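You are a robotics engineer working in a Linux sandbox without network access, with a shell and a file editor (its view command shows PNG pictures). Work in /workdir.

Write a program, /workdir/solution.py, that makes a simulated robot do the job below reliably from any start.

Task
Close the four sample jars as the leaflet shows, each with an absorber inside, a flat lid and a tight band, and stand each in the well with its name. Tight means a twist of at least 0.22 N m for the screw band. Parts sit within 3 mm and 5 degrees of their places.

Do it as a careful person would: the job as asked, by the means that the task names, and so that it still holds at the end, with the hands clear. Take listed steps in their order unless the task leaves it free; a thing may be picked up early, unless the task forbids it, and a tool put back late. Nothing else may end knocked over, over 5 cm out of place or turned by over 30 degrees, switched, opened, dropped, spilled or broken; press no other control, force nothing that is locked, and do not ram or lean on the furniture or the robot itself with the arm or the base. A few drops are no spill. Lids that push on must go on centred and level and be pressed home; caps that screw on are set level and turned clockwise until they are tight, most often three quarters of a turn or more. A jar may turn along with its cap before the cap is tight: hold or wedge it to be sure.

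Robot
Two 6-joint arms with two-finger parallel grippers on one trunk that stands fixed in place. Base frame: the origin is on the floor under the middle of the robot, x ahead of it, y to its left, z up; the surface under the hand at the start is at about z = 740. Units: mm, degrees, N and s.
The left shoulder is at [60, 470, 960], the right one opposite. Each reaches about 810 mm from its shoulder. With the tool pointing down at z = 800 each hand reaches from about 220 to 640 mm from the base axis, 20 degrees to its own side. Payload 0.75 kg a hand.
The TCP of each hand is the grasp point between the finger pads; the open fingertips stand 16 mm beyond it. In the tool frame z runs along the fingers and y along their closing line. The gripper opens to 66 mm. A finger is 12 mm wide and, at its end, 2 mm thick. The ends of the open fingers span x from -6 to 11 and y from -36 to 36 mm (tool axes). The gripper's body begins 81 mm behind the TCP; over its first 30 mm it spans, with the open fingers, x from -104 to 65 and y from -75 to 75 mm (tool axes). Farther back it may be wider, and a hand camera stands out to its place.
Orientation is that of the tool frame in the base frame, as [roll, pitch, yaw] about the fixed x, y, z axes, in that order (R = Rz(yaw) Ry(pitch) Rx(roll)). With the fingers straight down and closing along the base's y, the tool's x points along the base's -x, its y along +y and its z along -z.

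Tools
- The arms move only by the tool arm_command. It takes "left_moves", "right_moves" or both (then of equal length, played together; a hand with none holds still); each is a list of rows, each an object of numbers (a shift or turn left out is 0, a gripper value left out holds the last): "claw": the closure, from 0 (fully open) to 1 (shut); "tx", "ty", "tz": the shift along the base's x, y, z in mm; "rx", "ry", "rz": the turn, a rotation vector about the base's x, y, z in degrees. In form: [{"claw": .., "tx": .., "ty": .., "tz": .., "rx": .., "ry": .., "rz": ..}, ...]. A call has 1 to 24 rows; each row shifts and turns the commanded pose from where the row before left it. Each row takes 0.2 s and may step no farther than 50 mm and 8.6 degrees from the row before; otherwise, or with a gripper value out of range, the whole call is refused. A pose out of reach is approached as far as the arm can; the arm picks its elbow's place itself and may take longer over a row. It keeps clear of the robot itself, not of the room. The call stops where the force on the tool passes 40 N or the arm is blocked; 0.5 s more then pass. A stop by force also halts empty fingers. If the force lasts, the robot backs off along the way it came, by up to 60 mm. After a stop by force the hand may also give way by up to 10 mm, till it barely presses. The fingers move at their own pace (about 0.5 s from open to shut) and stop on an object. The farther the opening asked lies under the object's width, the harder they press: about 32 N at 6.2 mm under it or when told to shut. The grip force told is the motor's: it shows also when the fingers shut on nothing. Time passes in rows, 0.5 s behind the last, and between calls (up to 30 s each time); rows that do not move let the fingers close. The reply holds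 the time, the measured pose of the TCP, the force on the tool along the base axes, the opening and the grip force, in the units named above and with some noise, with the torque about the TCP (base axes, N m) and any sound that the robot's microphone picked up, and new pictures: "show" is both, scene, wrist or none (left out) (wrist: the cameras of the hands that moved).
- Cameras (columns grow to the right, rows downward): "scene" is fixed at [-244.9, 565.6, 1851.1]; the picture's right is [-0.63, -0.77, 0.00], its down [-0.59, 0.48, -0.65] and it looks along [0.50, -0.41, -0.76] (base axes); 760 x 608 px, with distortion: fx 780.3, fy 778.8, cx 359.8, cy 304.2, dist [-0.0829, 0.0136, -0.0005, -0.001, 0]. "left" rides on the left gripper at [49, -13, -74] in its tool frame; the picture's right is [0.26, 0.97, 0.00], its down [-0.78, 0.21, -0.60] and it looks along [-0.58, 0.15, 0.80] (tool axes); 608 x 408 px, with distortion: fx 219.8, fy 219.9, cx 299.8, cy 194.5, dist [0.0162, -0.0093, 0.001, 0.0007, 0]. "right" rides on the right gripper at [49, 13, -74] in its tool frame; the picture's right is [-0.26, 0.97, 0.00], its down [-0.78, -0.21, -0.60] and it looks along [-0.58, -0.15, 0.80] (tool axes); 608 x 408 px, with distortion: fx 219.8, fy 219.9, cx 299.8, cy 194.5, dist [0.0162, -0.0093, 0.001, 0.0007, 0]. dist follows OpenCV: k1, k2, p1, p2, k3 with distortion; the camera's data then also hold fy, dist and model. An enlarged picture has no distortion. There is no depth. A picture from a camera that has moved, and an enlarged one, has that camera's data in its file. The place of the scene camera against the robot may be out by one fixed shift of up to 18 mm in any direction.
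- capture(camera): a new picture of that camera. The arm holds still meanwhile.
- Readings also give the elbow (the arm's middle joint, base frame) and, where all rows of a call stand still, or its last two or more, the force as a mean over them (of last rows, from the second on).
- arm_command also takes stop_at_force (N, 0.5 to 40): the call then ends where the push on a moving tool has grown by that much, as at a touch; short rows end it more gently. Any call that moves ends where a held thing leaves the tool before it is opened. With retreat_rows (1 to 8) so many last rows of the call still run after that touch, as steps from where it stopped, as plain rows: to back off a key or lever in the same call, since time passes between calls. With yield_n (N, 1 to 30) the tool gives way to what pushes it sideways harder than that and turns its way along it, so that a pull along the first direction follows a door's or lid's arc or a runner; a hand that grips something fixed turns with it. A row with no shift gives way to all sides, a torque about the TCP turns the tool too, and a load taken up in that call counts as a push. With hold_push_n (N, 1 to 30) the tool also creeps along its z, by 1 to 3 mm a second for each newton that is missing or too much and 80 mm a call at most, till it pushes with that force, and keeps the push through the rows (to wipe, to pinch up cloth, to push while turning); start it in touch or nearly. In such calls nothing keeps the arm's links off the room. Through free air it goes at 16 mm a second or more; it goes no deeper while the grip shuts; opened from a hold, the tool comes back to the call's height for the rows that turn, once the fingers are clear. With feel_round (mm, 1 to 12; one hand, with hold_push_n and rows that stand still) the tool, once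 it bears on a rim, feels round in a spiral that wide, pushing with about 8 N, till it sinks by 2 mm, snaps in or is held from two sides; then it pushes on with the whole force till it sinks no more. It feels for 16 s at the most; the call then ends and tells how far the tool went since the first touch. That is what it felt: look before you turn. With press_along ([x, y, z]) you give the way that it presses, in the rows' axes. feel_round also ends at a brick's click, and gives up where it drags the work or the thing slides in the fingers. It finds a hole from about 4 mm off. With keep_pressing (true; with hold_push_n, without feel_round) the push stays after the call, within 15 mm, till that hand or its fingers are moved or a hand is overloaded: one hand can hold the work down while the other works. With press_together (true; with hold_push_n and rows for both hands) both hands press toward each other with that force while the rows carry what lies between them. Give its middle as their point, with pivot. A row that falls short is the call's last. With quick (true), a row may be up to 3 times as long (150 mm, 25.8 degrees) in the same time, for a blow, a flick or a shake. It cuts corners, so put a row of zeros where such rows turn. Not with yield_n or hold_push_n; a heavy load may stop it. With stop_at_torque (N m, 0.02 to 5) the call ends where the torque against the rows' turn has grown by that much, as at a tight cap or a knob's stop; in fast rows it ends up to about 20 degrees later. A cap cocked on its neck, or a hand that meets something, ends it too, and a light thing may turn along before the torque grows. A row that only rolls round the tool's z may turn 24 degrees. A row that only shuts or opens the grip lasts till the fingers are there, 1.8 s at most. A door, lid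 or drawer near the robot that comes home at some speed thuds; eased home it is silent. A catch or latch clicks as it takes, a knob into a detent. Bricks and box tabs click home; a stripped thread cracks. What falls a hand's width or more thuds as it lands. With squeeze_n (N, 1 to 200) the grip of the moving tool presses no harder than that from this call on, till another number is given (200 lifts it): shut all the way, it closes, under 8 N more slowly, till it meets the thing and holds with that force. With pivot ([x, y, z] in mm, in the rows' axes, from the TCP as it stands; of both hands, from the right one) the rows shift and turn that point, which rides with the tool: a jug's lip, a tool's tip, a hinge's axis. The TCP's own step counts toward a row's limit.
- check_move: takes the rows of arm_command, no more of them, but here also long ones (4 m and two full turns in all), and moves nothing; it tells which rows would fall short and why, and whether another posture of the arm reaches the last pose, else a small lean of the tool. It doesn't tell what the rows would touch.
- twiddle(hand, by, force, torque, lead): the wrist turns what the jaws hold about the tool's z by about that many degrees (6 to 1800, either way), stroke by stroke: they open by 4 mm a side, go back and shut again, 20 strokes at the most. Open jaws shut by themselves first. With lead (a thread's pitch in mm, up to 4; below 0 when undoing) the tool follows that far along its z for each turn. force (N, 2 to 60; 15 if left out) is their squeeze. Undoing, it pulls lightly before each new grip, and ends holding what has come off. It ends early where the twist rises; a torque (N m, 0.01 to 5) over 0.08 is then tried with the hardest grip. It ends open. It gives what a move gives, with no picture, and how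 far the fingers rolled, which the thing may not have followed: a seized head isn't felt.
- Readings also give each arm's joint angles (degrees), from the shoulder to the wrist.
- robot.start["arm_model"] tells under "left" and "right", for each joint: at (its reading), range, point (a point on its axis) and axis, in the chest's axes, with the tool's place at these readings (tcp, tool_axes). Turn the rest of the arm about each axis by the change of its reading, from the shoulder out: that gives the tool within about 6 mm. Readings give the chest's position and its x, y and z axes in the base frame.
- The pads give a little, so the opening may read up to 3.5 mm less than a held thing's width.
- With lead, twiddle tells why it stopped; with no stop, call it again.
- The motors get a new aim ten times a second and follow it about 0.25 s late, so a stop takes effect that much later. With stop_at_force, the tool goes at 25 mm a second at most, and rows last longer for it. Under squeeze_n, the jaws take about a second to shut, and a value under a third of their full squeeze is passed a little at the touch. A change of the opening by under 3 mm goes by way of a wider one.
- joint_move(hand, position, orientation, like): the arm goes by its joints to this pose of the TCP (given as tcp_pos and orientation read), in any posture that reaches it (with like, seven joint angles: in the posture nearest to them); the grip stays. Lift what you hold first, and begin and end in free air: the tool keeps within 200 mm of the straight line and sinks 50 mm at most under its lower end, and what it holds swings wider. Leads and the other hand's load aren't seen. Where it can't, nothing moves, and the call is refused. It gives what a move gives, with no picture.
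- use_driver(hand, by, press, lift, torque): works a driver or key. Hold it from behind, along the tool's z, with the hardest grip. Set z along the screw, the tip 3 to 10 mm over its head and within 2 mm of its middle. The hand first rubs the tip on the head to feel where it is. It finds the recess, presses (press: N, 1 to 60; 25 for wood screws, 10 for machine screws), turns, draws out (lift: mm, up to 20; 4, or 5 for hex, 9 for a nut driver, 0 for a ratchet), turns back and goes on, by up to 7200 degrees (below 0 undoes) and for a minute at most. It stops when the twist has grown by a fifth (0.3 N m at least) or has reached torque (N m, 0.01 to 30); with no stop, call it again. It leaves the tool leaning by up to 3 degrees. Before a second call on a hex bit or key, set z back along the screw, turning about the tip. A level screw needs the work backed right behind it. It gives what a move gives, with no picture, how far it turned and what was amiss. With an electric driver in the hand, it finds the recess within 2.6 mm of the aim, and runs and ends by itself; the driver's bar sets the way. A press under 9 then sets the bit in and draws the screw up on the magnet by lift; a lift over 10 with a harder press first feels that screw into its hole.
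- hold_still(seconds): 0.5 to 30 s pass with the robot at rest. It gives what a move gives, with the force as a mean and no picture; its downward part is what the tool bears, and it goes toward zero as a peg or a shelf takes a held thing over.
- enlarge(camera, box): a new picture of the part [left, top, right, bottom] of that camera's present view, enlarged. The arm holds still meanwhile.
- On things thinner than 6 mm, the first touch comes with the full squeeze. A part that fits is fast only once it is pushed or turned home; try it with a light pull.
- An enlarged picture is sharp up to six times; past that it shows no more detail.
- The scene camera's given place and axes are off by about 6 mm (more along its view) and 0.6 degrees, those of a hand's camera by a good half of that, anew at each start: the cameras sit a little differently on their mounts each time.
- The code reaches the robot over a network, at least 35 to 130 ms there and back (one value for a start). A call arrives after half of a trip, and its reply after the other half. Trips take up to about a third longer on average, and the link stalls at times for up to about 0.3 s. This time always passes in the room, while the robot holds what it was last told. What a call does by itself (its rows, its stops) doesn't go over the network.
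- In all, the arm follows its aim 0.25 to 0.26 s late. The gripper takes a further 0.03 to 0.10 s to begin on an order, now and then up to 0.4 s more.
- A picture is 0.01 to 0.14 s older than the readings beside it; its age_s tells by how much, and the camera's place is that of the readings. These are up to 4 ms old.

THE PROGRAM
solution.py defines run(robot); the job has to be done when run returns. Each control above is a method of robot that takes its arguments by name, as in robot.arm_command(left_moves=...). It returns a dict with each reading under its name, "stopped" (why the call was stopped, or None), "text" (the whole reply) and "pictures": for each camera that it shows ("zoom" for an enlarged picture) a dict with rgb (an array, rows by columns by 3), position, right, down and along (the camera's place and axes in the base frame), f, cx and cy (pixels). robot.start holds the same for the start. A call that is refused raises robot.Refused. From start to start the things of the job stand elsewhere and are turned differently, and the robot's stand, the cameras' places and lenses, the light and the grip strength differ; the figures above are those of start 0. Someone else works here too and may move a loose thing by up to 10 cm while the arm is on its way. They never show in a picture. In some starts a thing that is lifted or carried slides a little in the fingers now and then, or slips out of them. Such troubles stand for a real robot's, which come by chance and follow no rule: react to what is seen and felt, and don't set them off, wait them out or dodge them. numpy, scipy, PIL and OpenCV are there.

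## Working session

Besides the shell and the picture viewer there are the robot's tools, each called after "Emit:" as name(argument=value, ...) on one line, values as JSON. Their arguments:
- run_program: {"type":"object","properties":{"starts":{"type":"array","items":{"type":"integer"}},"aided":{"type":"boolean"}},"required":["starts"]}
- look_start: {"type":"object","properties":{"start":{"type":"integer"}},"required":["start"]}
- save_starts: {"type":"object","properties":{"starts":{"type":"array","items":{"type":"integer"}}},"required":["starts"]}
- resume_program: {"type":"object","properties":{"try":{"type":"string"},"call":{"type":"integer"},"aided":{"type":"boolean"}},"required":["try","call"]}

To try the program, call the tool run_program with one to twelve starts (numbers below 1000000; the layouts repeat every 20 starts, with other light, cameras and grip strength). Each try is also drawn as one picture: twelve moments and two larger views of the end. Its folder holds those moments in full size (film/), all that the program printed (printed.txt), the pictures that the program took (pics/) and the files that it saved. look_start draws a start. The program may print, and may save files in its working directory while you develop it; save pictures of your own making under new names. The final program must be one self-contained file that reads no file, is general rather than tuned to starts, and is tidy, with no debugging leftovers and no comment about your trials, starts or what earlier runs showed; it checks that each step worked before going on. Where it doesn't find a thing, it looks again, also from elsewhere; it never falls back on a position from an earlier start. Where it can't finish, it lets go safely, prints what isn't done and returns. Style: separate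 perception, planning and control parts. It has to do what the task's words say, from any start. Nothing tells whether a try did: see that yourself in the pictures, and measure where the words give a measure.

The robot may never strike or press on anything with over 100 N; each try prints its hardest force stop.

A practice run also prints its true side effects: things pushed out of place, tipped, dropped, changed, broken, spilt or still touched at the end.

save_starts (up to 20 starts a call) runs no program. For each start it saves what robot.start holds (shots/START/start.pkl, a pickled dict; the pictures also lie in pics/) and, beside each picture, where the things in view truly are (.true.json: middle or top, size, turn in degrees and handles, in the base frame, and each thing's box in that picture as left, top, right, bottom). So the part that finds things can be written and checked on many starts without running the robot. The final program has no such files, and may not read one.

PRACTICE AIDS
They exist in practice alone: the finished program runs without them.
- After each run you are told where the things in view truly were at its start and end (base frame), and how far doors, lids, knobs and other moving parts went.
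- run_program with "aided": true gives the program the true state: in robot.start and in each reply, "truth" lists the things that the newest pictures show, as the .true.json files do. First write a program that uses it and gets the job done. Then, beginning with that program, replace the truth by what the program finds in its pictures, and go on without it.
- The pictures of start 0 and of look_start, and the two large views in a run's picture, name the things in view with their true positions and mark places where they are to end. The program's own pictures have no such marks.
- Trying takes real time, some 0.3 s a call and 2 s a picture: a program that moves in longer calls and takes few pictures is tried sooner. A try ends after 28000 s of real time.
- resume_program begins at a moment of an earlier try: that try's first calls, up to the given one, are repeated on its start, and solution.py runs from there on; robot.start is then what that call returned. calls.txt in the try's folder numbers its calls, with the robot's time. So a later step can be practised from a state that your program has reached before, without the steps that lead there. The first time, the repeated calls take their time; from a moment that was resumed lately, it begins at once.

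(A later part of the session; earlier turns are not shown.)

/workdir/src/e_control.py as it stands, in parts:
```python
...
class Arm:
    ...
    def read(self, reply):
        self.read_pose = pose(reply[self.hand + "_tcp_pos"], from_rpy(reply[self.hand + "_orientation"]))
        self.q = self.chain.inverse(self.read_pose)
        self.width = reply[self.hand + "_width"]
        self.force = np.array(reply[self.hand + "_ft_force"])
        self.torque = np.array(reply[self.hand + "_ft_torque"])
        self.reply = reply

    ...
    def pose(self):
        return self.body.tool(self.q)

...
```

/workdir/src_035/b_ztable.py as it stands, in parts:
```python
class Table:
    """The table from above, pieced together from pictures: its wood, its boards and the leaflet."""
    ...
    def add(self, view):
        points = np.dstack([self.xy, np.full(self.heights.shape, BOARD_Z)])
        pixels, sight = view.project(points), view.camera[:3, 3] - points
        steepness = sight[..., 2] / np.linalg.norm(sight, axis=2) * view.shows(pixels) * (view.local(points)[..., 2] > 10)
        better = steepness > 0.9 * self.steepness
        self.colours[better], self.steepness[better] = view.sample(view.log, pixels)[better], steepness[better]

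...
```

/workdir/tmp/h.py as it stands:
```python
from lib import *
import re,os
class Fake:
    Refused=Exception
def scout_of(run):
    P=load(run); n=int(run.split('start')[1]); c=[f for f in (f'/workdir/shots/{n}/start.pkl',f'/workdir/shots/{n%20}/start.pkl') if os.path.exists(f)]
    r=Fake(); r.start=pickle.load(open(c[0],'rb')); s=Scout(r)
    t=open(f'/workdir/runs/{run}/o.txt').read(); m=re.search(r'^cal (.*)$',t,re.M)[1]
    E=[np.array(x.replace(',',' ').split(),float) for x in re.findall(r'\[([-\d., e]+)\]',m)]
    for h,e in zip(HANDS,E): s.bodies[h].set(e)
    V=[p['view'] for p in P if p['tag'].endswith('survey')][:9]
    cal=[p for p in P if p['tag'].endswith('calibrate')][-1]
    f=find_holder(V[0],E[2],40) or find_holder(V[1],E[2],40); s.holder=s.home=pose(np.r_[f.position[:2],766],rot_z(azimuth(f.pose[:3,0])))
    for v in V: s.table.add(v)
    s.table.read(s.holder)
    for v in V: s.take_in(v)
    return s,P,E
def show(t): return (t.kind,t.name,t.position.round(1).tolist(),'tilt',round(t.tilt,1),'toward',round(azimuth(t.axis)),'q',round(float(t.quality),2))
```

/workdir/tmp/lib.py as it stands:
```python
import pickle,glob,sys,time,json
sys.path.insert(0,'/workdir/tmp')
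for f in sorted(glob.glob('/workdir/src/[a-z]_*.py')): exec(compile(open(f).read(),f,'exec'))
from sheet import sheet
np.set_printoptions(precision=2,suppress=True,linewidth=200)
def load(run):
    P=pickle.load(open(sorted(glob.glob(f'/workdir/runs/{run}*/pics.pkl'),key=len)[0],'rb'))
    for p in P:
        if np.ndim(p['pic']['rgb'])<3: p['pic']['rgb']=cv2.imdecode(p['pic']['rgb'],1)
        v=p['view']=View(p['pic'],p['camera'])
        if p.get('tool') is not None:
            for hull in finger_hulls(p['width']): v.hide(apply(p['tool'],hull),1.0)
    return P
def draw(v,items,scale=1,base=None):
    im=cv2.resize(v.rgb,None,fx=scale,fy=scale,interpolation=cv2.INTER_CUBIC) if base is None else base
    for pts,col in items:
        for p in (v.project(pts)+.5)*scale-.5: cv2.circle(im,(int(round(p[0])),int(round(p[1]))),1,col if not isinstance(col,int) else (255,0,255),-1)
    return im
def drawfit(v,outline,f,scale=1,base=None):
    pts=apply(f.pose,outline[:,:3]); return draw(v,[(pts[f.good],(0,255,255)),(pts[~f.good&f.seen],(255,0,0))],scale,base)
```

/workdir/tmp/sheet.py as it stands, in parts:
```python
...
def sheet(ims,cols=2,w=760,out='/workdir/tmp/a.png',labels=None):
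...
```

View /workdir/tmp/a.png

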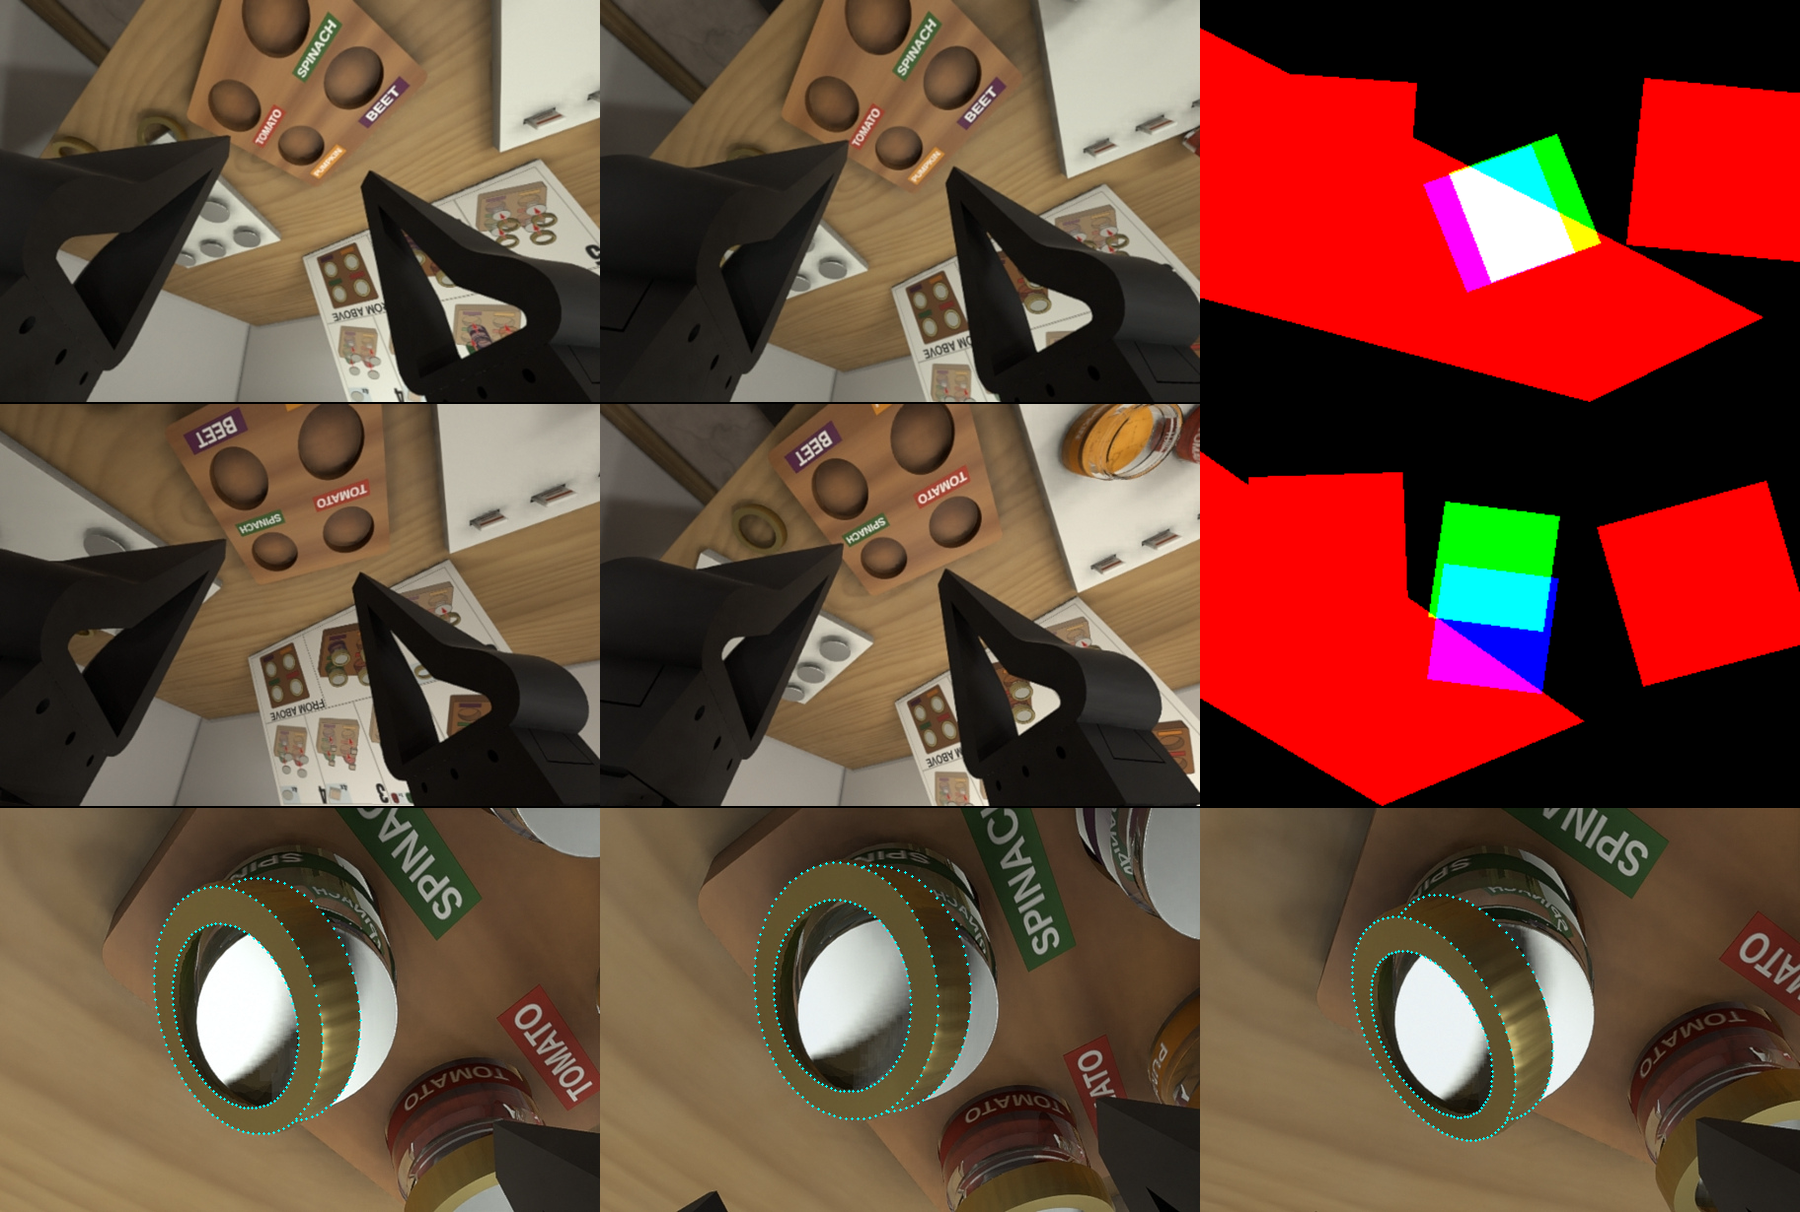

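```bash
cd /workdir/tmp; cat > t45.py <<'EOF'
from h import *
ims=[]
for run in sys.argv[1:]:
    P=load(run); t=open(f'/workdir/runs/{run}/o.txt').read(); m=re.search(r'^cal (.*)$',t,re.M)[1]
    E=[np.array(x.replace(',',' ').split(),float) for x in re.findall(r'\[([-\d., e]+)\]',m)]
    T=Table()
    for p in [p for p in P if p['tag'].endswith('survey')][:9]: T.add(p['view'])
    T.read(pose(E[2]))
    im=np.clip(np.exp(T.colours)-10,0,255).astype(np.uint8).copy()
    for mask,col in ((T.boards,(255,0,0)),(T.heights>790,(0,0,255))):
        cv2.drawContours(im,cv2.findContours(mask.astype(np.uint8),cv2.RETR_LIST,cv2.CHAIN_APPROX_NONE)[0],-1,col,1)
    im=np.ascontiguousarray(im[:380,60:700][::-1,::-1]); cv2.putText(im,run,(10,20),0,.6,(255,255,0),2); ims.append(im)
sheet(ims,3,640)
EOF
python t45.py 039_start111 039_start114 039_start117 039_start118 035_start105 035_start109 035_start110 035_start112 035_start113 035_start115 035_start116 035_start119
```

```text
Traceback (most recent call last):
  File "/workdir/tmp/t45.py", line 4, in <module>
    P=load(run); t=open(f'/workdir/runs/{run}/o.txt').read(); m=re.search(r'^cal (.*)$',t,re.M)[1]
  File "/workdir/tmp/lib.py", line 7, in load
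    P=pickle.load(open(sorted(glob.glob(f'/workdir/runs/{run}*/pics.pkl'),key=len)[0],'rb'))
                       ~~~~~~~~~~~~~~~~~~~~~~~~~~~~~~~~~~~~~~~~~~~~~~~~~~~~~~~~~~~^^^
IndexError: list index out of range
```

View /workdir/tmp/a.png

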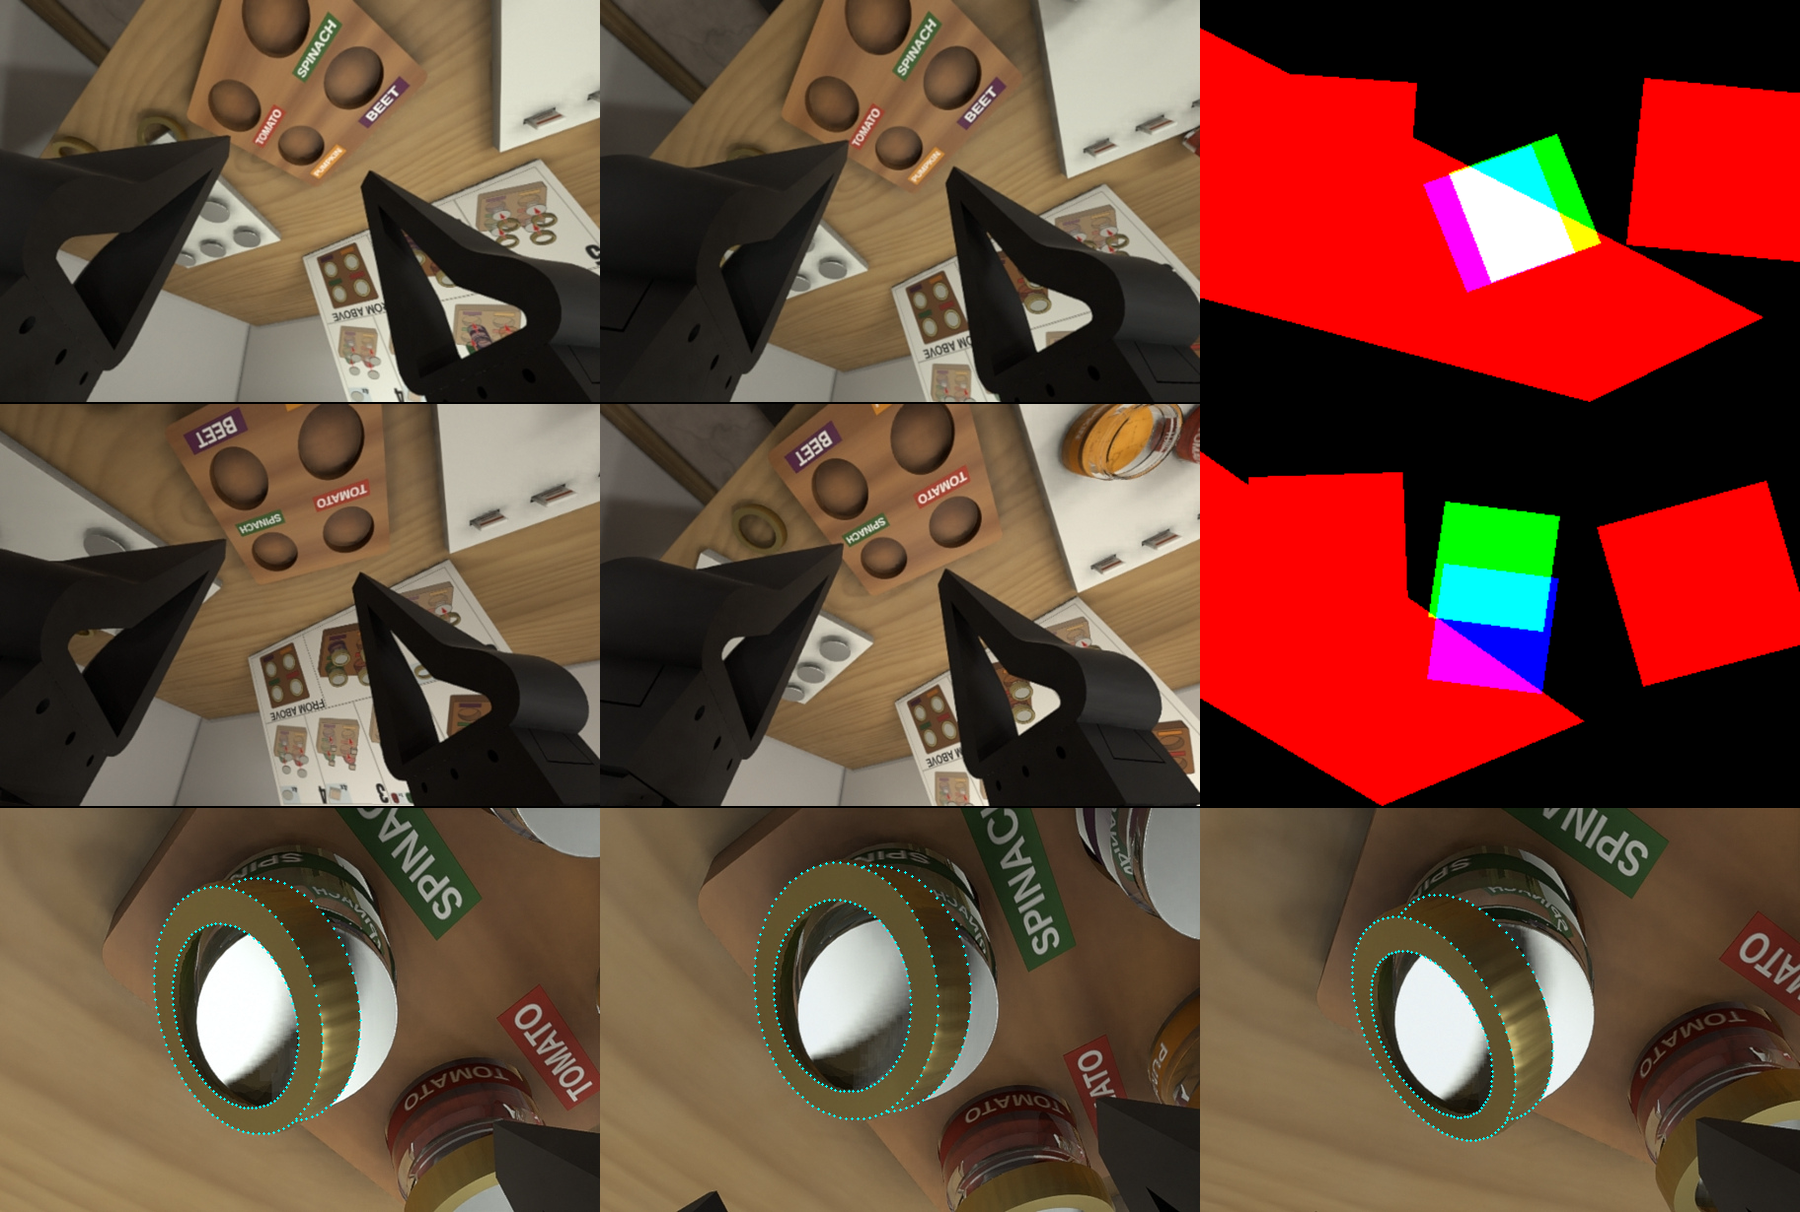

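```bash
cd /workdir/tmp; ls ../runs/*/pics.pkl | sed 's/.*runs.//; s/.pics.pkl//' | tr '\n' ' '; python t45.py 039_start111 039_start114 039_start117 039_start118 $(ls ../runs/035*/pics.pkl | sed 's/.*runs.//; s/.pics.pkl//' | grep -v "111\|114\|117" | head -8)
```

```text
008_start1 008_start3 009_start1 010_start1 011_start1 020_start1 021_start1 022_start1 023_start1 024_start16 025_start16 026_start22 026_start24 026_start25 026_start32 026_start33 026_start38 027_start1 027_start5 028_start5 029_start1 029_start12 029_start5 032_start100 032_start101 032_start102 032_start103 032_start104 032_start106 032_start107 032_start108 034_start103 035_start105 035_start109 035_start110 035_start111 035_start112 035_start113 035_start114 035_start116 035_start117 035_start119 036_start109 036_start110 036_start119 037_start109 038_start109 038_start119 039_start111 039_start114 039_start117 039_start118 
```

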